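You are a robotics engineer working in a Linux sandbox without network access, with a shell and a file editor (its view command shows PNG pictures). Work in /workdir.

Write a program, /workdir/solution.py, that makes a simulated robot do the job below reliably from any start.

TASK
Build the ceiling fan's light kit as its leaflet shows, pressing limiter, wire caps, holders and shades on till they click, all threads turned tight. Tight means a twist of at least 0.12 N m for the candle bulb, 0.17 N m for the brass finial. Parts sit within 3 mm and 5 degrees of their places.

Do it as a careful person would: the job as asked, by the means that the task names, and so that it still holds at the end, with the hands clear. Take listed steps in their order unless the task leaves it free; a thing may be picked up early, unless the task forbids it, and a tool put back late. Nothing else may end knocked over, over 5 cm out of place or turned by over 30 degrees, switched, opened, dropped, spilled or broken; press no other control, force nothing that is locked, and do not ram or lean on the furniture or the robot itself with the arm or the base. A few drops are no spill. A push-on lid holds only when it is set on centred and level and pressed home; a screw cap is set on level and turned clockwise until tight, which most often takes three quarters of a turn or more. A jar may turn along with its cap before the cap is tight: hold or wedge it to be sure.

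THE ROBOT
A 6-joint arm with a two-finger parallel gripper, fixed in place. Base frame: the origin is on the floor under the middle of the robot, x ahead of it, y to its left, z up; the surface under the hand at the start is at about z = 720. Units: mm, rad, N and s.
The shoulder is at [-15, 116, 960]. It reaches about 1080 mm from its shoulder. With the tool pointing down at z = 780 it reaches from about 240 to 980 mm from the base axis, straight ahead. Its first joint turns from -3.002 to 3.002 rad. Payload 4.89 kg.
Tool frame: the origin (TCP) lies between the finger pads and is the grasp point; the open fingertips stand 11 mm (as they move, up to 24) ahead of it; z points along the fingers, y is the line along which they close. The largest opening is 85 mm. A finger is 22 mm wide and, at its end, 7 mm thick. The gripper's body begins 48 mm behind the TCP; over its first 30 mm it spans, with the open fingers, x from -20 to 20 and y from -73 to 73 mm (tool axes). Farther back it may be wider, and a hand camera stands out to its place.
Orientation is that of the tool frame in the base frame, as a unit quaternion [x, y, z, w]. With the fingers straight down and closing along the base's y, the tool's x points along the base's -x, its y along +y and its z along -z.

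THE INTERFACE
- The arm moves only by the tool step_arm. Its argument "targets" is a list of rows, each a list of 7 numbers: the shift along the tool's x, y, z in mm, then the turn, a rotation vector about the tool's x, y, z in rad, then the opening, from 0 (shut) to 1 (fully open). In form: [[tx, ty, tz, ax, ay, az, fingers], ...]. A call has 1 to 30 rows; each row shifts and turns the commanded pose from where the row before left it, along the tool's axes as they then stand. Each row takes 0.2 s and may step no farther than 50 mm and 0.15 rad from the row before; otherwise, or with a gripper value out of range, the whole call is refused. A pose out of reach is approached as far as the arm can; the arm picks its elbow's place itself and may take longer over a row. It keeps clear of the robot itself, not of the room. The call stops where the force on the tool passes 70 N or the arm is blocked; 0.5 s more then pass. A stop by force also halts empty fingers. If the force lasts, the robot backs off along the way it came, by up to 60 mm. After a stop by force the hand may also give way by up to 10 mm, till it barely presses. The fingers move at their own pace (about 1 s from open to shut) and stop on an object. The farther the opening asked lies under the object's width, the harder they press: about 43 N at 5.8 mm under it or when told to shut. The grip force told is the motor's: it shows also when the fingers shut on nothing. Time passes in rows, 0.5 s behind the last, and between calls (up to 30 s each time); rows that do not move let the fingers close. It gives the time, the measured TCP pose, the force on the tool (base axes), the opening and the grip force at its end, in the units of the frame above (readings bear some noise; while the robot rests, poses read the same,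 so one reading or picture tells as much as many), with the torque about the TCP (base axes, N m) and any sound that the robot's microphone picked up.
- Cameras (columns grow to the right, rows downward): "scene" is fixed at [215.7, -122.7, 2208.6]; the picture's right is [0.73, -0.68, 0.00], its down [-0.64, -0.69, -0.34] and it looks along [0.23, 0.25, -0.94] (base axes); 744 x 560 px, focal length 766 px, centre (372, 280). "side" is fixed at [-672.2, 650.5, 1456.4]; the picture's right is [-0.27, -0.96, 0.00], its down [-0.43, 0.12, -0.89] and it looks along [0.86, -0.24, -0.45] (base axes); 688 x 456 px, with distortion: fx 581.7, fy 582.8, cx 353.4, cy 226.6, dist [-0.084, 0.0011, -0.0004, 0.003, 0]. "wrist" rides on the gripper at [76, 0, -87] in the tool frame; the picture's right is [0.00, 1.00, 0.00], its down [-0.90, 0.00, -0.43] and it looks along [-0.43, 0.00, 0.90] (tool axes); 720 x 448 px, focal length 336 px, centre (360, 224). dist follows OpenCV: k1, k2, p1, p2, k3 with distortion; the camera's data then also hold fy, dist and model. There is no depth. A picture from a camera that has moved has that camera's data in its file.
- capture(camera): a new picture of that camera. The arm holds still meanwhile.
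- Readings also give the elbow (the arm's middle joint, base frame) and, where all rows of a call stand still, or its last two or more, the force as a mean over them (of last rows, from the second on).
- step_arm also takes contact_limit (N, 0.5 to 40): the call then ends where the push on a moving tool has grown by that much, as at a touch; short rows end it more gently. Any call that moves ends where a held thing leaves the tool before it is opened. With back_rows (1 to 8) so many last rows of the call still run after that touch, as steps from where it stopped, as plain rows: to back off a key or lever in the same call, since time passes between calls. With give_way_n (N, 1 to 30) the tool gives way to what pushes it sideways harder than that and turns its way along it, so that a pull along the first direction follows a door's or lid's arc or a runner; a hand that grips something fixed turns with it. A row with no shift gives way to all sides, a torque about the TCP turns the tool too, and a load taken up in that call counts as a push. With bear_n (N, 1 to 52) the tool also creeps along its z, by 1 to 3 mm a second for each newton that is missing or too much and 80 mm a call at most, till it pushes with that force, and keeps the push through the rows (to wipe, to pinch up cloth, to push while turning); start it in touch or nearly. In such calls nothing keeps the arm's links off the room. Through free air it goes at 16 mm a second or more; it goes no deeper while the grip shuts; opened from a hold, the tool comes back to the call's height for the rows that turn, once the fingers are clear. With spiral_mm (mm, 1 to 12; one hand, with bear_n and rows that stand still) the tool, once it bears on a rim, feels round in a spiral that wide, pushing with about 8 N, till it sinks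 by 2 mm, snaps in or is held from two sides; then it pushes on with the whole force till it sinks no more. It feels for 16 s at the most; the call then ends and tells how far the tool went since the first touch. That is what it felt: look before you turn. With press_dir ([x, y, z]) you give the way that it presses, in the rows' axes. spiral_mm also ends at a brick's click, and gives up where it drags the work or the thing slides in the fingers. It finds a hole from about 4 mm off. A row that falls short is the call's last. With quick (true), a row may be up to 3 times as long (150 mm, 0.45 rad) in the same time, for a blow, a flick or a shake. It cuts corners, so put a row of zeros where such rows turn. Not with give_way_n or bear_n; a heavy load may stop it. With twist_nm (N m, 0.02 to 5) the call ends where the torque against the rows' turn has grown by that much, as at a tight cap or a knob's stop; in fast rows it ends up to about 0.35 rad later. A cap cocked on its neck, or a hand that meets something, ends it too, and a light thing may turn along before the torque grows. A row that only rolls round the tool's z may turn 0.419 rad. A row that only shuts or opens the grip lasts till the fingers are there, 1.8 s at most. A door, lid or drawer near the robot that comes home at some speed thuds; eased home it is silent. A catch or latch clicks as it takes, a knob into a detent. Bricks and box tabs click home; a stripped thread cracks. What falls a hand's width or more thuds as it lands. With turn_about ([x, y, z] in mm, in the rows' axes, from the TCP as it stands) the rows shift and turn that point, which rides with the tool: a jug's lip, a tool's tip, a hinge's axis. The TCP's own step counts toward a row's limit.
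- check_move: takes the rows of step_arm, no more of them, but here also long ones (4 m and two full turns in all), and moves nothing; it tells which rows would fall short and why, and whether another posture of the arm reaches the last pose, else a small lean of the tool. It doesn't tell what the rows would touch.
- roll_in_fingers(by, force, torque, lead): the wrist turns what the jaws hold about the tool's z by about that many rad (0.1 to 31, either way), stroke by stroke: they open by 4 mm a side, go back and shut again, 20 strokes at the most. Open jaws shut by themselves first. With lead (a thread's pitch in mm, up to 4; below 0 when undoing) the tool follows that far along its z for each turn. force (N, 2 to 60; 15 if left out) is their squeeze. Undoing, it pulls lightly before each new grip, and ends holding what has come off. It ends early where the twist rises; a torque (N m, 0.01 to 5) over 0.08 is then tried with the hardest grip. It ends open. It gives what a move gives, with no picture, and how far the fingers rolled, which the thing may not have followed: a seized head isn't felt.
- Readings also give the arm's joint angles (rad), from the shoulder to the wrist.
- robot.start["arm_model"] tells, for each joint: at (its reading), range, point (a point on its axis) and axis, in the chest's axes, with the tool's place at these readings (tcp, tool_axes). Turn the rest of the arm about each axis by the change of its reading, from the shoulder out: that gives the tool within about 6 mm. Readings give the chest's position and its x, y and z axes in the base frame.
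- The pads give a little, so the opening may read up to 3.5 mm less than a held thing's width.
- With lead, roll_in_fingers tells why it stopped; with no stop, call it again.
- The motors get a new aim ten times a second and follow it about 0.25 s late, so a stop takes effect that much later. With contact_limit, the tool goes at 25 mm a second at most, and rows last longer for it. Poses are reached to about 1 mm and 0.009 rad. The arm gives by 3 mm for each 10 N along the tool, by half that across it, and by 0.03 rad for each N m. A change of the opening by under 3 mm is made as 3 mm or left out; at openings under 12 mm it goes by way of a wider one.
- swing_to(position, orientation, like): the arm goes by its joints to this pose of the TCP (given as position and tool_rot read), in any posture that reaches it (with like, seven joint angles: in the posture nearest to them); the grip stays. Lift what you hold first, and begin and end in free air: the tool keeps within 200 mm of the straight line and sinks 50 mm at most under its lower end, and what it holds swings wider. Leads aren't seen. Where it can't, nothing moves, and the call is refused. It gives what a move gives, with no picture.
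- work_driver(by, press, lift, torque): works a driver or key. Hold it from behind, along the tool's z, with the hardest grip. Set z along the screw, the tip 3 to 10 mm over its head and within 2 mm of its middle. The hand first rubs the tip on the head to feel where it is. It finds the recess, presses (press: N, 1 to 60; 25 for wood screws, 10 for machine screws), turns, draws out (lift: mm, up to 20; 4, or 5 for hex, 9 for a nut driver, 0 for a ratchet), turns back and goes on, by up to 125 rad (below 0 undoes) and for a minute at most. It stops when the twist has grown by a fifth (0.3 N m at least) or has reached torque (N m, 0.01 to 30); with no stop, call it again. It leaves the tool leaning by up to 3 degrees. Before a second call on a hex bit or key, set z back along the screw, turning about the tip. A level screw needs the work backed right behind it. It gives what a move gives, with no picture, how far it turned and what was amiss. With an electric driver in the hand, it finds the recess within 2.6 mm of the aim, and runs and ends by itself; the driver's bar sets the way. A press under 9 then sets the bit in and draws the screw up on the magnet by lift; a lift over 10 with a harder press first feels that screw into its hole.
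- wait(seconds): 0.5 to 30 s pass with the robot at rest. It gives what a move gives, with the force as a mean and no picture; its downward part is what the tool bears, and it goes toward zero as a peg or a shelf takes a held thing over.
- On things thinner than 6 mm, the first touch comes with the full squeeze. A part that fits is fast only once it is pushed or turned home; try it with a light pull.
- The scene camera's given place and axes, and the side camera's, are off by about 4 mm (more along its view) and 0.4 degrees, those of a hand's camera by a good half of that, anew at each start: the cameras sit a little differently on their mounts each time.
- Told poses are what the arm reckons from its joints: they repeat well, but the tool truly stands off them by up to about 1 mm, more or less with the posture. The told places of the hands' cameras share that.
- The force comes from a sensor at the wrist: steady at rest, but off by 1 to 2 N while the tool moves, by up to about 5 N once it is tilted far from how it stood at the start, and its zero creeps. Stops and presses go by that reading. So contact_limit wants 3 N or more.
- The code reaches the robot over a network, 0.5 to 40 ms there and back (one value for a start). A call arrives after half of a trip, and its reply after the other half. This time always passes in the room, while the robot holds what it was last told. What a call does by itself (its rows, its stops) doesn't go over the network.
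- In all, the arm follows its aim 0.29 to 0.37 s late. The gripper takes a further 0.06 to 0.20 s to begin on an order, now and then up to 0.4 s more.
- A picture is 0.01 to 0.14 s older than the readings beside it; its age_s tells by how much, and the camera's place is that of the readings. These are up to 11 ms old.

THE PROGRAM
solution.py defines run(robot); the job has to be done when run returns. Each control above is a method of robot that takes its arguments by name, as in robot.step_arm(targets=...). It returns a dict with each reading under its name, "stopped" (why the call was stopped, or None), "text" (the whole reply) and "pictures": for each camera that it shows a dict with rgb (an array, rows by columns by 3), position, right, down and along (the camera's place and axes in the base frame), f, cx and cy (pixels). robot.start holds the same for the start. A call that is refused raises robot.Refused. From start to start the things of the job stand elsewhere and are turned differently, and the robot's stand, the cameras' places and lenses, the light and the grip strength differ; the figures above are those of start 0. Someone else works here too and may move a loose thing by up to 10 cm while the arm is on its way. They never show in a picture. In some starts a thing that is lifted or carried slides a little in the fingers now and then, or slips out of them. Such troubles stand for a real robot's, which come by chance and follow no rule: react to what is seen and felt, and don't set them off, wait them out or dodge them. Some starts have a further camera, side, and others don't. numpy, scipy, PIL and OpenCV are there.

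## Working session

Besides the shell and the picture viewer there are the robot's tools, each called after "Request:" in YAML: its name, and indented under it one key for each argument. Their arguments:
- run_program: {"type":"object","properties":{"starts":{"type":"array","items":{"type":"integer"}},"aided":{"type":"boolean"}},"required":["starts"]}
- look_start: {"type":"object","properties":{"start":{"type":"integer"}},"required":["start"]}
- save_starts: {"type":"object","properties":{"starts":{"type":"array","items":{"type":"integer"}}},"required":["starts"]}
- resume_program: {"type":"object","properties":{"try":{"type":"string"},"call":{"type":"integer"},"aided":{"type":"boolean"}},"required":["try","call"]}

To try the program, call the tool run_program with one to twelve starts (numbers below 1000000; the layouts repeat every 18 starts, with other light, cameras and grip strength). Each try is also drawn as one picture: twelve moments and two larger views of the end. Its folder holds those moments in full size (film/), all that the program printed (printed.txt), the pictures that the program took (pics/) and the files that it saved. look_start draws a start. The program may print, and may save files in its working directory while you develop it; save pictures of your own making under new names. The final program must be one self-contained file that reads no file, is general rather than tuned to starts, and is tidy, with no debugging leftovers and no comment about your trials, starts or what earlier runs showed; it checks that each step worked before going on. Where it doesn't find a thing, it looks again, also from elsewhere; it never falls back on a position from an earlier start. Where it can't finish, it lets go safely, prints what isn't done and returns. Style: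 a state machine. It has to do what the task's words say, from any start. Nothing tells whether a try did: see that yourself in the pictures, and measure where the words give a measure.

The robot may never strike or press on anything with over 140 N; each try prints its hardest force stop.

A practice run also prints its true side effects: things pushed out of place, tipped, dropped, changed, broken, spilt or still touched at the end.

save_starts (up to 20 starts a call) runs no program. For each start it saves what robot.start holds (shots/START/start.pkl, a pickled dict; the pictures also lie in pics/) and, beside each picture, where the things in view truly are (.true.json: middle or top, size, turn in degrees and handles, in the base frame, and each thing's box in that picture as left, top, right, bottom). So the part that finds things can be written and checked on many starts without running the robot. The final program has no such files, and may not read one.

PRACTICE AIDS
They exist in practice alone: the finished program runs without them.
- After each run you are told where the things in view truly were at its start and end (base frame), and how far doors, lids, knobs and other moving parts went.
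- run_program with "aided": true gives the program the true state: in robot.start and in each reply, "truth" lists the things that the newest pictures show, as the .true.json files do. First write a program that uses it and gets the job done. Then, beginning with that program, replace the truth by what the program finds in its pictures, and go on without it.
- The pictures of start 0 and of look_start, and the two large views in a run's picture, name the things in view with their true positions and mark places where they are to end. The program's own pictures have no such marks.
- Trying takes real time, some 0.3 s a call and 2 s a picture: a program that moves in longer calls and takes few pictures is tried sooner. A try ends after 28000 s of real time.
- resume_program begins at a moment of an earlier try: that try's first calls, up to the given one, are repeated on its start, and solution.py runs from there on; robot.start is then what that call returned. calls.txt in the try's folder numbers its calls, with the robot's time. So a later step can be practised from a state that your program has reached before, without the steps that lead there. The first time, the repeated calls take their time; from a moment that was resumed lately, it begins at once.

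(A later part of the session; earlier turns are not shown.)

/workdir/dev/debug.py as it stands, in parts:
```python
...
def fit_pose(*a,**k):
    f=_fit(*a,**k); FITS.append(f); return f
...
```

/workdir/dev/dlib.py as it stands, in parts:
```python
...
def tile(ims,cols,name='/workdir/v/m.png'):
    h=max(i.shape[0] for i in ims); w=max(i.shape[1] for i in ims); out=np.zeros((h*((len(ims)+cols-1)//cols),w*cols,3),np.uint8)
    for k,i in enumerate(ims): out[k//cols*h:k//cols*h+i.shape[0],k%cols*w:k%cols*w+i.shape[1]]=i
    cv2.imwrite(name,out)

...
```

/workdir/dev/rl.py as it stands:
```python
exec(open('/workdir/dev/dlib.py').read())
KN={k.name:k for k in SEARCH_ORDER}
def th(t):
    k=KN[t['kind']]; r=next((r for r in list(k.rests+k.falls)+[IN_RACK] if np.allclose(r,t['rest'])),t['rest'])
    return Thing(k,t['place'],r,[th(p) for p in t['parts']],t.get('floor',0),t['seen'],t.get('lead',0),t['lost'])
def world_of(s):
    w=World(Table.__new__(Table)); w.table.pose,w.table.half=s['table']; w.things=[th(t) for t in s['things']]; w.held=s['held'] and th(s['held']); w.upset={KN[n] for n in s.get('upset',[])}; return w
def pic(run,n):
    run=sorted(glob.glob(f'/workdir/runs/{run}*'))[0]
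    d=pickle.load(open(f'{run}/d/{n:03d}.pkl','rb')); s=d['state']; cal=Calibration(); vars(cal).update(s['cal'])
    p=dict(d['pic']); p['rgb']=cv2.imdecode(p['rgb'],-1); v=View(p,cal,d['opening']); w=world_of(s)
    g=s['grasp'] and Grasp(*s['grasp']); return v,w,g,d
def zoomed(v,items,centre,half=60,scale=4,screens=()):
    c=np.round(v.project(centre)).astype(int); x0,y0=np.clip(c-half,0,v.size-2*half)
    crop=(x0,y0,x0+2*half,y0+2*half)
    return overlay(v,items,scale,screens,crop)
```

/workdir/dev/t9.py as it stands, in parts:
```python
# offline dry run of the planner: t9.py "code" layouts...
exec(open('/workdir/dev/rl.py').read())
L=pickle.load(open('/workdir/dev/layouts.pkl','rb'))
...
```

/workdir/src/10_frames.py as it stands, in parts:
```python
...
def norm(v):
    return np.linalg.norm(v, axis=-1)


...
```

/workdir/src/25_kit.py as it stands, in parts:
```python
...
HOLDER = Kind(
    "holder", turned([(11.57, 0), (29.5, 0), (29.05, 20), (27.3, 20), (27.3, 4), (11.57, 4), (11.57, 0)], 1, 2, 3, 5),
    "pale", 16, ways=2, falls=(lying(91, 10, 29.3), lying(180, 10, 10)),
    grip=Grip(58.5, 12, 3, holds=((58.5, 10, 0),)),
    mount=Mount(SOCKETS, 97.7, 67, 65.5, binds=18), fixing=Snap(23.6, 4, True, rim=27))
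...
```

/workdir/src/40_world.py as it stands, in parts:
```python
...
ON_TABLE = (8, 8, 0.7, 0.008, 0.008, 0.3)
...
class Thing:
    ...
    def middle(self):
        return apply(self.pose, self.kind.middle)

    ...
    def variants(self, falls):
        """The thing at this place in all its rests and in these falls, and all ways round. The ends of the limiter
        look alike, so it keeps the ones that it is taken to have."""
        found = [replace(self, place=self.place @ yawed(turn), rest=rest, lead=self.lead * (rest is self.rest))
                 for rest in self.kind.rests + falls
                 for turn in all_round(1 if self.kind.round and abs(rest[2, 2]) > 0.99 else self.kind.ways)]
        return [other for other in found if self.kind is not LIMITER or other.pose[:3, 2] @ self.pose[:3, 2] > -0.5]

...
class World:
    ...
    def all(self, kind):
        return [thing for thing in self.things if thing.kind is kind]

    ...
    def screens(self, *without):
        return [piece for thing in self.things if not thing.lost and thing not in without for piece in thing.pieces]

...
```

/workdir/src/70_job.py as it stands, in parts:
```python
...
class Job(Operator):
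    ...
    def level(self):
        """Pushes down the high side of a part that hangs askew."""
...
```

```bash
cd /workdir && cat > /tmp/t.py <<'E'
exec(open('/workdir/dev/rl.py').read())
ims=[]
for run,n,c in (('055_start6',35,(802,45)),('055_start6',37,(816,-208)),('055_start6',45,(620,22)),('055_start6',60,(767,131))):
    v,w,g,d=pic(run,n); t=min(w.all(HOLDER),key=lambda t:norm(t.middle[:2]-c)); sc=w.screens(t)
    for rest in HOLDER.rests+HOLDER.falls:
        f,q=max(((fit_pose([v],q.model,w.table.level(q.place),ON_TABLE,sc),q) for q in t.variants(HOLDER.falls) if q.rest is rest),key=lambda p:p[0].score)
        im=cv2.resize(zoomed(v,[(q.model,f.pose)],t.middle,int(15000/norm(v.eye-t.middle)),4),(330,330)); cv2.putText(im,f'{n} {f.score:.2f} n{f.count}',(4,14),0,0.5,(0,255,255)); ims.append(im)
tile(ims,3)
E
python3 /tmp/t.py; sed -n 1,80p src/20_shapes.py
```

```text
# ---------------------------------------------------------------------------------------------- shapes

class Lathe:
    """A solid of revolution round z. Its profile (r, z) runs with the material on the left."""

    MARGIN = 40

    def __init__(self, profile, creases=()):
        self.profile = np.array(profile, float)
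        self.start, self.run = self.profile[:-1], np.diff(self.profile, axis=0)
        self.normals = unit(self.run[:, ::-1] * (1, -1))
        self.creases = creases
        wide, self.low, high = self.profile[:, 0].max(), self.profile[:, 1].min(), self.profile[:, 1].max()
        self.centre, self.half = UP * (self.low + high) / 2, np.array([wide, wide, (high - self.low) / 2])
        self.radius = norm(self.half[1:])
        solid = np.zeros((int(2 * (high - self.low + 2 * self.MARGIN)), int(2 * (wide + self.MARGIN))), np.uint8)
        corners = (self.profile - (0, self.low - self.MARGIN)) * 2
        cv2.fillPoly(solid, [np.round(corners * 16).astype(np.int32)], 1, shift=4)
        self.gaps = (ndimage.distance_transform_edt(solid == 0) - ndimage.distance_transform_edt(solid)) / 2

    def edges(self, eye, spacing):
        """Points on the creases and outlines that face the eye, and their tangents."""
        points, tangents = [np.zeros((0, 3))], [np.zeros((0, 3))]
        for k, (r, z) in enumerate(self.start):
            if r > 0:
                turn = np.linspace(0, 2 * np.pi, max(8, int(2 * np.pi * r / spacing)), endpoint=False)
                out, tangent = arm_plane(turn)
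                facing = np.column_stack([out @ eye - r, np.full(len(turn), eye[2] - z)]) @ self.normals[[k - 1, k]].T > 0
                keep = facing.any(1) if k in self.creases else facing[:, 0] != facing[:, 1]
                points.append(out[keep] * r + UP * z)
                tangents.append(tangent[keep])
            (dr, dz), (nr, nz) = self.run[k], self.normals[k]
            cosine = (r - nz * (eye[2] - z) / nr) / max(norm(eye[:2]), 1e-6) if nr > 0.05 else 2
            if abs(cosine) < 1:
                count = max(1, int(np.hypot(dr, dz) / spacing))
                for side in (-1, 1):
                    out = heading(bearing(eye) + side * np.arccos(cosine))
                    line = out * dr + UP * dz
                    points.append(out * r + UP * z + np.outer((np.arange(count) + 0.5) / count, line))
                    tangents.append(np.tile(unit(line), (count, 1)))
        return np.concatenate(points), np.concatenate(tangents)

    def first_hit(self, eye, rays):
        """The share of each ray after which it meets the surface (infinite if it does not)."""
        (r, z), (dr, dz) = self.start.T, self.run.T
        dz = np.where(np.abs(dz) < 0.02, 0.02, dz)
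        slope, climb = dr / dz, rays[:, 2:]
        at_eye = r + slope * (eye[2] - z)
        a = (rays[:, :2] ** 2).sum(1, keepdims=True) - (slope * climb) ** 2
        b = (rays[:, :2] @ eye[:2])[:, None] - at_eye * slope * climb
        square = b * b - a * (eye[:2] @ eye[:2] - at_eye ** 2)
        root = np.sqrt(np.maximum(square, 0))
        shares = (-b + np.stack([root, -root])) / np.where(np.abs(a) < 1e-9, 1e-9, a)
        along = (eye[2] + shares * climb - z) / dz
        real = (square > 0) & (along >= 0) & (along <= 1) & (shares > 0)
        return np.where(real, shares, np.inf).min((0, 2))

    def distance(self, points):
        place = np.stack([points[:, 2] - self.low + self.MARGIN, norm(points[:, :2])], -1) * 2
        cell = np.clip(np.round(place), 0, np.array(self.gaps.shape) - 1).astype(int)
        beyond = np.maximum(norm(place - cell) - 1, 0) / 2
        return self.gaps[cell[:, 0], cell[:, 1]] + 0.7 * beyond

    def skin(self, spacing):
        """Points all over the surface."""
        rings = []
        for start, run in zip(self.start, self.run):
            for r, z in np.linspace(start, start + run, int(norm(run) / spacing) + 1, endpoint=False):
                turn = np.linspace(0, 2 * np.pi, int(2 * np.pi * r / spacing) + 1, endpoint=False)
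                rings.append(arm_plane(turn)[0] * r + UP * z)
        return np.concatenate(rings)


class Box:
    """A block between two corners, whose edges may have a small bevel."""

    def __init__(self, corner, opposite, bevel=0.0):
        self.bevel = bevel
```

View /workdir/v/m.png

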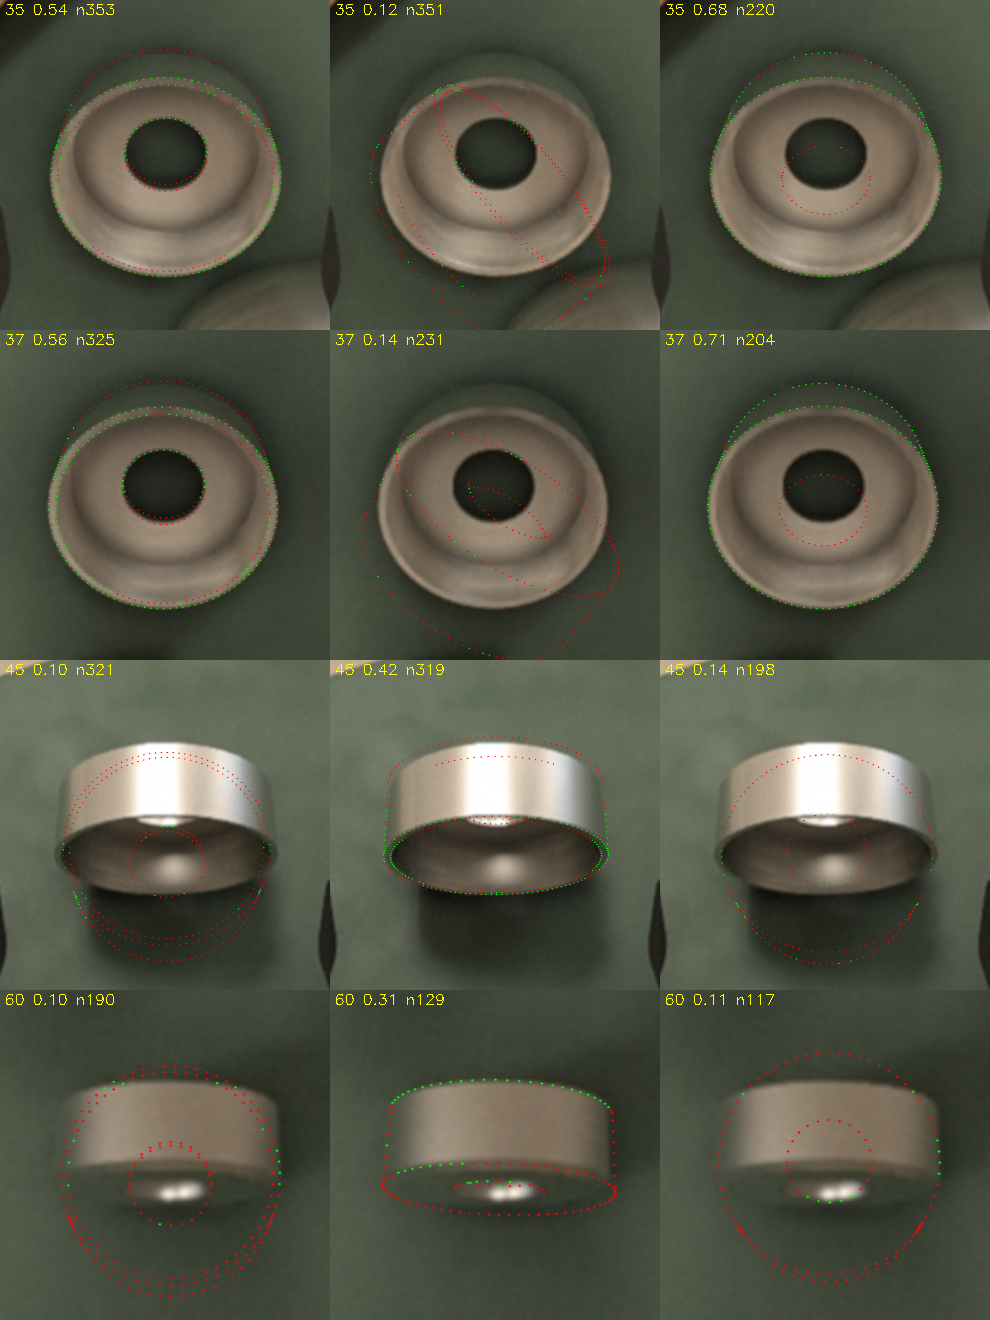

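```bash
cd /workdir; wc -l src/*; cat build.sh
```

```text
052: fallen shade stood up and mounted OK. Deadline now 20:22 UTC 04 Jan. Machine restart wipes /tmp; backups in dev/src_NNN
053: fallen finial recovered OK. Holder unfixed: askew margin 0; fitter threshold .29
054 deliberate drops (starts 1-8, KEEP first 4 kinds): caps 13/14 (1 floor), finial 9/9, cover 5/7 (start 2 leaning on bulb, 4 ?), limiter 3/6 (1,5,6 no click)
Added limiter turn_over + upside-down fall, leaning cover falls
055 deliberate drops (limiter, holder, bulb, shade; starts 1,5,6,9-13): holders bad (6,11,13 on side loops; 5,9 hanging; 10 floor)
   221 src/10_frames.py
   168 src/20_shapes.py
   195 src/25_kit.py
   214 src/30_vision.py
   134 src/35_search.py
   218 src/40_world.py
   404 src/50_planner.py
   247 src/60_operator.py
   433 src/70_job.py
  2234 total
#!/bin/bash
# build.sh            -> final program
# build.sh dev [state.pkl] [extra.py] -> with logging (and a saved state to resume from)
cd /workdir; cat src/*.py > solution.py
if [ "$1" = dev ]; then
  cat dev/debug.py >> solution.py
  if [ -n "$2" ] && [ "$2" != - ]; then python3 -c "
import sys,re; f=sys.argv[1]; print('RESUME='+repr(open(f,'rb').read())); print('RESUME_CALL='+re.search(r'state_(\d+)',f).group(1))" $2 >> solution.py; fi
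  if [ -n "$3" ]; then cat $3 >> solution.py; fi
fi
python3 -m py_compile solution.py && wc -l solution.py
```

```bash
cd /workdir; cat src/25_kit.py
```

```text
# --------------------------------------------------------------------------------------------- the kit

def turned(profile, *creases):
    return [Piece(Lathe(profile, creases))]


def lying(tilt, middle, height):
    """The pose of a tilted part whose axis passes over the origin, with this place on it at this height."""
    rotation = spin(EY * tilt * DEG)
    return frame(UP * height - rotation[:, 2] * middle, rotation)


SOCKETS = [np.array([x, y, 0.0]) for x, y in ((79.2, 79.2), (-79.2, 79.2), (-79.2, -79.2), (79.2, -79.2))]
POSTS = [np.array([-20.0, y, 0.0]) for y in (-19, 19)]
RACK_HOLES = [EX * x for x in (-81, -27, 27, 81)]


def fitter_model():
    base = Lathe([(0, 0), (78, 0), (78, 9), (70, 24), (55, 37), (38, 45), (38, 66), (0, 66)])
    pieces = [Piece(base, traced=False)]
    pieces += turned([(0, 70.5), (49.4, 70.5), (49.4, 73.5), (0, 73.5)], 2)
    pieces += turned([(0, 73.5), (4, 73.5), (4, 141.5), (3, 142.5), (0, 142.5)])
    for corner, opposite in (((13, -15), (15.1, 15)), ((34.9, -15), (37, 15)),
                             ((15.1, -15), (34.9, -12.9)), ((15.1, 12.9), (34.9, 15))):
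        pieces.append(Piece(Box((*corner, 73.5), (*opposite, 79.3))))
    post = turned([(0, 73.5), (5.9, 73.5), (5.9, 75.3), (2.2, 75.3), (2.2, 86.5), (0, 86.5)], 2)
    socket = turned([(0, 62.5), (19, 62.5), (19, 65.5), (10.86, 65.5), (10.86, 95.7), (9.6, 97.7), (7.65, 97.7),
                     (7.65, 82), (0, 82)], 2, 3, 6)
    for place in POSTS:
        pieces += placed(post, frame(place))
    for place in SOCKETS:
        pieces += placed(socket, frame(place))
        course = [unit(place) * r + UP * z for r, z in ((38, 56), (62, 56), (88, 34), (108, 38), (112, 62))]
        pieces += [beam(a, b, 12, 11, np.cross(UP, place)) for a, b in zip(course, course[1:])]
    return pieces


def rack_model():
    hole = turned([(6.6, 20), (6.6, 19.9), (6.7, 19.9), (6.7, 20), (6.6, 20)], 0)
    return [Piece(Box((-105, -24, 0), (105, 24, 20)))] + [placed(hole, frame(place))[0] for place in RACK_HOLES]


def leaflet_model():
    return [Piece(Box((-210, -1, 0), (210, 1, 297)), frame((0, -92, 3), spin(-EX * 32 * DEG))),
            untraced((-210, -95, 0), (210, 95, 3)), untraced((-170, 25, 0), (170, 45, 170))]


@dataclass
class Grip:
    """How a part is taken: its width, the place on its axis, and the least height of the pads over the table. A part
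    on its side goes straight to its seat at one of the leans; to be shifted, it is taken by one of the holds
    (width, place, angle between the pads and its axis)."""
    width: float
    place: float
    floor: float
    leans: tuple = ()
    holds: tuple = ()


@dataclass
class Mount:
    """Where a part goes on the fitter, and its heights there: as it enters, as it comes to rest, and when home. It is
    brought to somewhat over its entry, may bind somewhat over its rest, and may feel so far round for its way in."""
    places: list
    entry: float
    rest: float
    home: float
    over: float = 8.0
    binds: float = 3.5
    feels: float = 5.5

    @property
    def clear(self):
        """How far over its rest the part is clear of the fitter."""
        return self.entry + self.over - self.rest


@dataclass
class Snap:
    """A part that is pressed on: the opening and the height on the part at which the fingertips press, whether it
    can be pressed while it is held, how far the fingertips keep off its middle, away from the hub, and the radius
    at which it is pushed level if it hangs askew."""
    opening: float
    top: float
    held: bool
    aside: float = 0.0
    rim: float = 0.0


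@dataclass
class Thread:
    """A part that is screwed on, with the height on the part down to which the fingers take it."""
    pitch: float
    torque: float
    tips: float


@dataclass(eq=False)
class Kind:
    """A kind of thing. It is sought by its colour and its outline over one level, turned in so many steps; each find
    is then tried in all its rests and so many ways round. Falls are further rests that it takes only by accident."""
    name: str
    pieces: list
    colour: str
    level: float
    steps: int = 1
    ways: int = 1
    rests: tuple = (np.eye(4),)
    falls: tuple = ()
    grip: Grip = None
    mount: Mount = None
    fixing: object = None

    def __post_init__(self):
        box = np.concatenate([corners(piece) for piece in self.pieces])
        self.middle, self.height = (box.min(0) + box.max(0)) / 2, box[:, 2].max()
        self.outline = skin(self.pieces, np.ptp(box, axis=0).max() / 8)
        self.count = len(self.mount.places) if self.mount else 1
        self.round = len(self.pieces) == 1 and isinstance(self.pieces[0].shape, Lathe)
        self.turns = all_round(24 if self.round else 2)


LEAFLET = Kind("leaflet", leaflet_model(), "pale", 2, steps=72, ways=2)
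FITTER = Kind("fitter", fitter_model(), "pale", 64, steps=60, ways=4)
RACK = Kind("rack", rack_model(), "wood", 15, steps=48)
LIMITER = Kind(
    "limiter", [Piece(Box((-9, -12, 0), (9, 12, 20), 0.45))], "blue", 10, ways=7,
    falls=(lying(90, 10, 9), lying(90, 10, 12) @ yawed(90 * DEG), lying(180, 10, 10)),
    grip=Grip(24, 15, 9, holds=((24, 10, 0), (18, 10, 90))), mount=Mount([EX * 25], 79.3, 75, 73.5, binds=2.1, feels=3),
    fixing=Snap(0, 20, True, aside=3.5))
CAP = Kind(
    "wire cap", turned([(0, 11), (3.8, 11), (3.8, 0), (7.4, 0), (5.9, 21.6), (0, 21.6)], 2, 3, 4),
    "orange", 7, ways=10, rests=(lying(96.3, 11, 6.9), np.eye(4)), falls=(lying(180, 11, 10.8),),
    grip=Grip(14, 15, 1.5, (52, 44, 36), ((14.5, 11, 0), (22.3, 11, 90), (14, 18, 0), (14.8, 3, 0))),
    mount=Mount(POSTS, 86.5, 77, 75.3, feels=3), fixing=Snap(0, 22, False, aside=1.5))
COVER = Kind(
    "cover", turned([(47, 0), (41, 32), (12, 44), (12, 54), (4.67, 54), (4.67, 43), (39, 30), (44.5, 0), (47, 0)],
                    0, 1, 3, 4),
    "pale", 28, ways=10, falls=(lying(11, 27, 35.5), lying(21, 27, 42)),
    grip=Grip(24, 49, 44.8), mount=Mount([np.zeros(3)], 99.5, 73.5, 73.5, over=47))
FINIAL = Kind(
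    "finial", turned([(0, 15), (5.2, 15), (5.2, 0), (8.2, 0), (12.05, 2.83), (12.05, 18.07), (5.8, 21.54), (8.3, 28.15),
                      (3.1, 34.7), (0, 34.7)], 2, 4, 5, 7, 8),
    "brass", 12, ways=10, rests=(lying(90, 14, 12), np.eye(4)), falls=(lying(114, 14, 12.5), lying(180, 14, 20.7)),
    grip=Grip(24, 15, 2.5, (52, 44, 35, 26), ((24, 13, 0), (34.5, 17.2, 90), (24, 20, 0), (24, 5, 0))),
    mount=Mount([np.zeros(3)], 142.5, 135.5, 127.5), fixing=Thread(1.25, 0.17, 4.5))
HOLDER = Kind(
    "holder", turned([(11.57, 0), (29.5, 0), (29.05, 20), (27.3, 20), (27.3, 4), (11.57, 4), (11.57, 0)], 1, 2, 3, 5),
    "pale", 16, ways=2, falls=(lying(91, 10, 29.3), lying(180, 10, 10)),
    grip=Grip(58.5, 12, 3, holds=((58.5, 10, 0),)),
    mount=Mount(SOCKETS, 97.7, 67, 65.5, binds=18), fixing=Snap(23.6, 4, True, rim=27))
BULB = Kind(
    "bulb", turned([(0, -2.5), (5.35, 0), (5.35, 18.95), (6.7, 18.95), (11.2, 26), (15.6, 34.6), (16.7, 39), (17.4, 46.4),
                    (16.4, 58.4), (11.85, 74.6), (5.9, 87.5), (2, 92.4), (0, 92.4)]),
    "pale", 17, steps=24, ways=2, rests=(lying(94.9, 46.4, 17.1),),
    grip=Grip(34.5, 46.4, 2.5, (44, 52, 35, 26), ((34.5, 46.4, 0), (10.6, 6, 0))),
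    mount=Mount(SOCKETS, 99, 90.3, 82.8), fixing=Thread(2.5, 0.12, 35.7))
SHADE = Kind(
    "shade", turned([(20.7, 0), (24.6, 0), (24.6, 12), (26, 19), (36, 36.6), (39, 48), (47, 89), (54, 96), (49.85, 96),
                     (43, 89), (35, 48), (32, 37.5), (22, 19.5), (20.7, 12), (20.7, 0)], 0, 1, 7, 8),
    "pale", 92, ways=2, falls=(lying(73, 48, 38), lying(180, 48, 48)),
    grip=Grip(6, 70, 0, holds=((49.2, 2, 0),)),
    mount=Mount(SOCKETS, 85.5, 71, 69.5, over=95, binds=19), fixing=Snap(85, 94.7, False))

SEARCH_ORDER = (LEAFLET, FITTER, SHADE, RACK, COVER, HOLDER, BULB, FINIAL, CAP, LIMITER)
BUILD_ORDER = (LIMITER, CAP, COVER, FINIAL, HOLDER, BULB, SHADE)
IN_RACK = frame(UP * 5.5)


# -------------------------------------------------------------------------------------------- the hand

def finger_model(opening):
    """The fingers and the palm in the tool frame."""
    tip, half = tip_ahead(opening), opening / 2
    knuckle = (0, 55 + opening * 0.1, -63 - opening * 0.28)
    finger = [untraced((-11.5, half + 0.3, tip - 39), (11.5, half + 8, tip + 0.5)),
              untraced((-9, half + 6, tip - 40), (9, half + 14, tip - 5)),
              beam((0, half + 6, tip - 30), (0, half + 22, tip - 56), 22, 30),
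              beam((0, half + 6, tip - 37), (0, 13, -78), 17, 40),
              beam((0, half + 25, tip - 48), knuckle, 18, 30)]
    return finger + placed(finger, yawed(np.pi)) + [untraced((-21, -35, -80), (21, 35, -47))]


HAND_BODY = [untraced((62, -13, -112), (92, 13, -82)), beam((35, 0, -122), (68, 0, -105), 26, 12),
             untraced((-54, -22, -117), (-30, 22, -81)), untraced((-32, -45, -100), (32, 45, -78)),
             *turned([(0, -160), (38, -160), (38, -95), (0, -95)])]


@functools.lru_cache(maxsize=None)
def hand_skin(opening):
    """Points all over the hand, and the margin that each keeps from other things."""
    points = np.concatenate([skin(finger_model(opening), 9), skin(HAND_BODY, 15)])
    return points, 0.5 + 0.05 * norm(points - UP * tip_ahead(opening))
```

```bash
cd /workdir; cat src/40_world.py
```

```text
# ----------------------------------------------------------------------------------------------- world

ON_TABLE = (8, 8, 0.7, 0.008, 0.008, 0.3)
RAISED_FLOORS = (73.5, 20.0, 3.5)
LEAST_SCORE, SURE_SCORE, MOST_LEAD, LEAST_SHARE = 0.34, 0.55, 0.2, 0.6


@dataclass(eq=False)
class Thing:
    """A thing in one of its rests, at a place on the table or on a floor so far over it. The places of parts mounted on
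    it are in its frame. Its lead says how much better this rest has matched the pictures so far than any other. It
    remembers the poses of the tool at which it could not be taken."""
    kind: Kind
    place: np.ndarray
    rest: np.ndarray = field(default_factory=frame)
    parts: list = field(default_factory=list)
    floor: float = 0.0
    seen_from: float = np.inf
    lead: float = 0.0
    lost: bool = False
    failed: tuple = ()

    @property
    def pose(self):
        return self.place @ self.rest

    @property
    def model(self):
        return placed(self.kind.pieces, self.rest) + [piece for part in self.parts for piece in part.pieces]

    @property
    def pieces(self):
        return placed(self.model, self.place)

    @property
    def middle(self):
        return apply(self.pose, self.kind.middle)

    @property
    def upright(self):
        return self.rest[2, 2] > 0.9

    @property
    def better_rests(self):
        """The rests that a fallen thing may be turned into, the best first."""
        rests = self.kind.rests + self.kind.falls
        return next((rests[:k] for k in range(len(self.kind.rests), len(rests)) if rests[k] is self.rest), ())

    def without(self, *parts):
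        return replace(self, parts=[part for part in self.parts if part not in parts])

    def variants(self, falls):
        """The thing at this place in all its rests and in these falls, and all ways round. The ends of the limiter
        look alike, so it keeps the ones that it is taken to have."""
        found = [replace(self, place=self.place @ yawed(turn), rest=rest, lead=self.lead * (rest is self.rest))
                 for rest in self.kind.rests + falls
                 for turn in all_round(1 if self.kind.round and abs(rest[2, 2]) > 0.99 else self.kind.ways)]
        return [other for other in found if self.kind is not LIMITER or other.pose[:3, 2] @ self.pose[:3, 2] > -0.5]

    def nudges(self):
        """The thing knocked a little to any side; the fitter also turned along with a bulb."""
        places = [shifted(self.place, 4 * heading(turn)) for turn in all_round(6)]
        if self.kind is FITTER:
            places += [self.place @ yawed(-turn * DEG, socket) @ frame(-socket) for socket in SOCKETS for turn in (4, 8)]
        return [replace(self, place=place) for place in places]

    def exposure(self, view, screens):
        """The share of it that is neither hidden nor out of the picture."""
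        return view.shows(apply(self.pose, self.kind.outline), screens).mean()

    def remoteness(self, view):
        """Grows with the error that a measurement from this view may have."""
        ray = view.eye - self.middle
        return ray @ ray / max(ray[2], 1)


class World:
    """What is known of the table and the things on it. Things of an upset kind may have fallen over."""

    def __init__(self, table):
        self.table = table
        self.things = []
        self.held = None
        self.upset = set()

    def all(self, kind):
        return [thing for thing in self.things if thing.kind is kind]

    @property
    def fitter(self):
        return self.all(FITTER)[0]

    def falls(self, kind):
        return kind.falls if kind in self.upset else ()

    def screens(self, *without):
        return [piece for thing in self.things if not thing.lost and thing not in without for piece in thing.pieces]

    def missing(self, kind):
        """How many of this kind are nowhere known."""
        known = [thing for thing in self.things if not thing.lost] + [part for thing in self.things for part in thing.parts]
        return kind.count - sum(thing.kind is kind for thing in known + [self.held] * bool(self.held))

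    def bears(self, place, floor):
        """Whether there is something to lie on at this place and floor."""
        tops = [piece for thing in self.things if thing.floor < floor and not thing.lost for piece in thing.pieces]
        return not floor or distances(tops, self.table.level(place, floor)[None, :3, 3], 9)[0] < 2

    def measure(self, guesses, patches, screens, thorough=False):
        """The best of these guesses at a thing, fitted to the views, or None if they bear none out."""
        def fitted(guess):
            return fit_pose(views, guess.model, self.table.level(guess.place, guess.floor), ON_TABLE, screens), guess

        views = [patch.view for patch in patches]
        tries = [fitted(guess) for guess in guesses]
        if thorough and max(fit.score for fit, _ in tries) < SURE_SCORE:
            tries += [fitted(guess) for guess in guesses[0].nudges()]
        merits = {pair: pair[0].score + pair[1].lead + 0.03 * (pair is tries[0]) for pair in tries}
        fit, guess = best = max(tries, key=merits.get)
        rivals = [merits[pair] for pair in tries if pair[1].rest is not guess.rest]
        lead = min(merits[best] - max(rivals), MOST_LEAD) if rivals else guess.lead
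        found = replace(guess, place=fit.pose, seen_from=min(map(guess.remoteness, views)), lead=lead, lost=False)
        if fit.score > LEAST_SCORE - 0.05 * (fit.count > 500) and fit.count > 12:
            share = np.mean([patch.share(found.kind.colour, found.pieces, screens) for patch in patches])
            if share > (LEAST_SHARE if fit.score < SURE_SCORE else LEAST_SHARE / 2):
                return found
        return None

    def guesses(self, kind, patches, floor):
        """Groups of guesses at things of this kind, the likeliest first. A shifted fitter stays the same way round."""
        parts = [part for thing in self.all(kind) for part in thing.parts]
        groups = []
        for rest in kind.rests[:1] + self.falls(kind):
            places = likely_places(Thing(kind, frame(), rest, parts, floor), patches, self.table)
            places = [place for place in places if self.bears(place, floor)][:max(self.missing(kind), 0) + 2]
            groups += [Thing(kind, place, parts=parts, floor=floor).variants(self.falls(kind)) for place in places]
        if kind is FITTER and self.all(FITTER):
            groups = [[max(group, key=lambda guess: guess.place[:3, 0] @ self.fitter.place[:3, 0])] for group in groups]
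        if kind is BULB:
            groups += [[Thing(kind, rack.place @ frame(hole), IN_RACK)] for rack in self.all(RACK) for hole in RACK_HOLES]
        return groups

    def search(self, kinds, patches, settled=(), most_views=3, floor=0.0):
        """Looks for things in what the known ones do not account for. A raised floor is the top of a known thing, so
        there only the mounted parts are left out."""
        settled = list(settled)
        for patch in patches:
            patch.free = patch.steep.copy()
            patch.account_for(self.fitter.pieces[len(FITTER.pieces):] if floor else self.screens())
        for kind in kinds:
            if not any(patch.strange(kind.colour) for patch in patches):
                continue
            for group in self.guesses(kind, patches, floor):
                screens = self.screens()
                merit = {patch: group[0].exposure(patch.view, screens) ** 2 / group[0].remoteness(patch.view)
                         for patch in patches}
                best = sorted(patches, key=merit.get, reverse=True)[:most_views]
                best = [patch for patch in best if merit[patch] > 0.4 * merit[best[0]]]
                found = best and group[0].exposure(best[0].view, screens) > 0.55 and self.measure(group, best, screens)
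                if found and self.adopt(found, settled):
                    for patch in patches:
                        patch.account_for(found.pieces)

    def search_again(self, kinds, patches):
        """Looks for what is missing; the parts with a colour of their own also on top of other things."""
        self.search([kind for kind in kinds if self.missing(kind) > 0], patches)
        for kind, floor in itertools.product((LIMITER, CAP, FINIAL), RAISED_FLOORS):
            if kind in kinds and self.missing(kind) > 0:
                self.search([kind], patches, floor=floor)

    def adopt(self, found, settled):
        """Takes a find into the world, in the place of a lost thing if there is one. A find that is one too many casts
        doubt on itself and on those near by that are not among the settled ones."""
        def away(thing):
            return norm(thing.middle - found.middle)

        others = self.all(found.kind)
        around = self.screens(*self.all(RACK)) if found.rest is IN_RACK else self.screens()
        if any(away(thing) < 10 for thing in others if not thing.lost) \
                or distances(around, apply(found.pose, found.kind.outline), 0).min() < -4:
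            return False
        lost = [thing for thing in others if thing.lost]
        if self.missing(found.kind) <= 0:
            doubted = [thing for thing in others if thing not in settled and away(thing) < 160]
            for thing in doubted + [found]:
                thing.lost = True
            self.things += [found] * bool(doubted and found.kind.grip)
            return False
        if lost:
            thing = min(lost, key=away)
            vars(thing).update(vars(found))
        else:
            thing = found
            self.things.append(thing)
        settled.append(thing)
        return True

    def review(self, view, wanted=None):
        """Checks the things that a view shows, and follows those that were moved. The wanted one is measured anew."""
        patch, settled = Patches(view, self.table), []
        for thing in self.things:
            screens = self.screens(thing)
            if thing.lost or thing.exposure(view, screens) < (0.2 if thing is wanted else 0.7):
                continue
            if thing is not wanted and thing.remoteness(view) > 650:
                continue
            falls = self.falls(thing.kind)
            doubts = thing.variants(falls) if thing is wanted and thing.kind.grip and (falls or thing.seen_from > 260) else []
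            found = self.measure([thing] + doubts, [patch], screens, thorough=thing is wanted)
            thing.lost = not found
            if found:
                settled.append(thing)
                if thing is wanted or found.seen_from < thing.seen_from or norm(found.middle - thing.middle) > 4:
                    vars(thing).update(vars(found))
        self.search([kind for kind in SEARCH_ORDER if kind.grip or self.missing(kind)], [patch], settled)
        return patch
```

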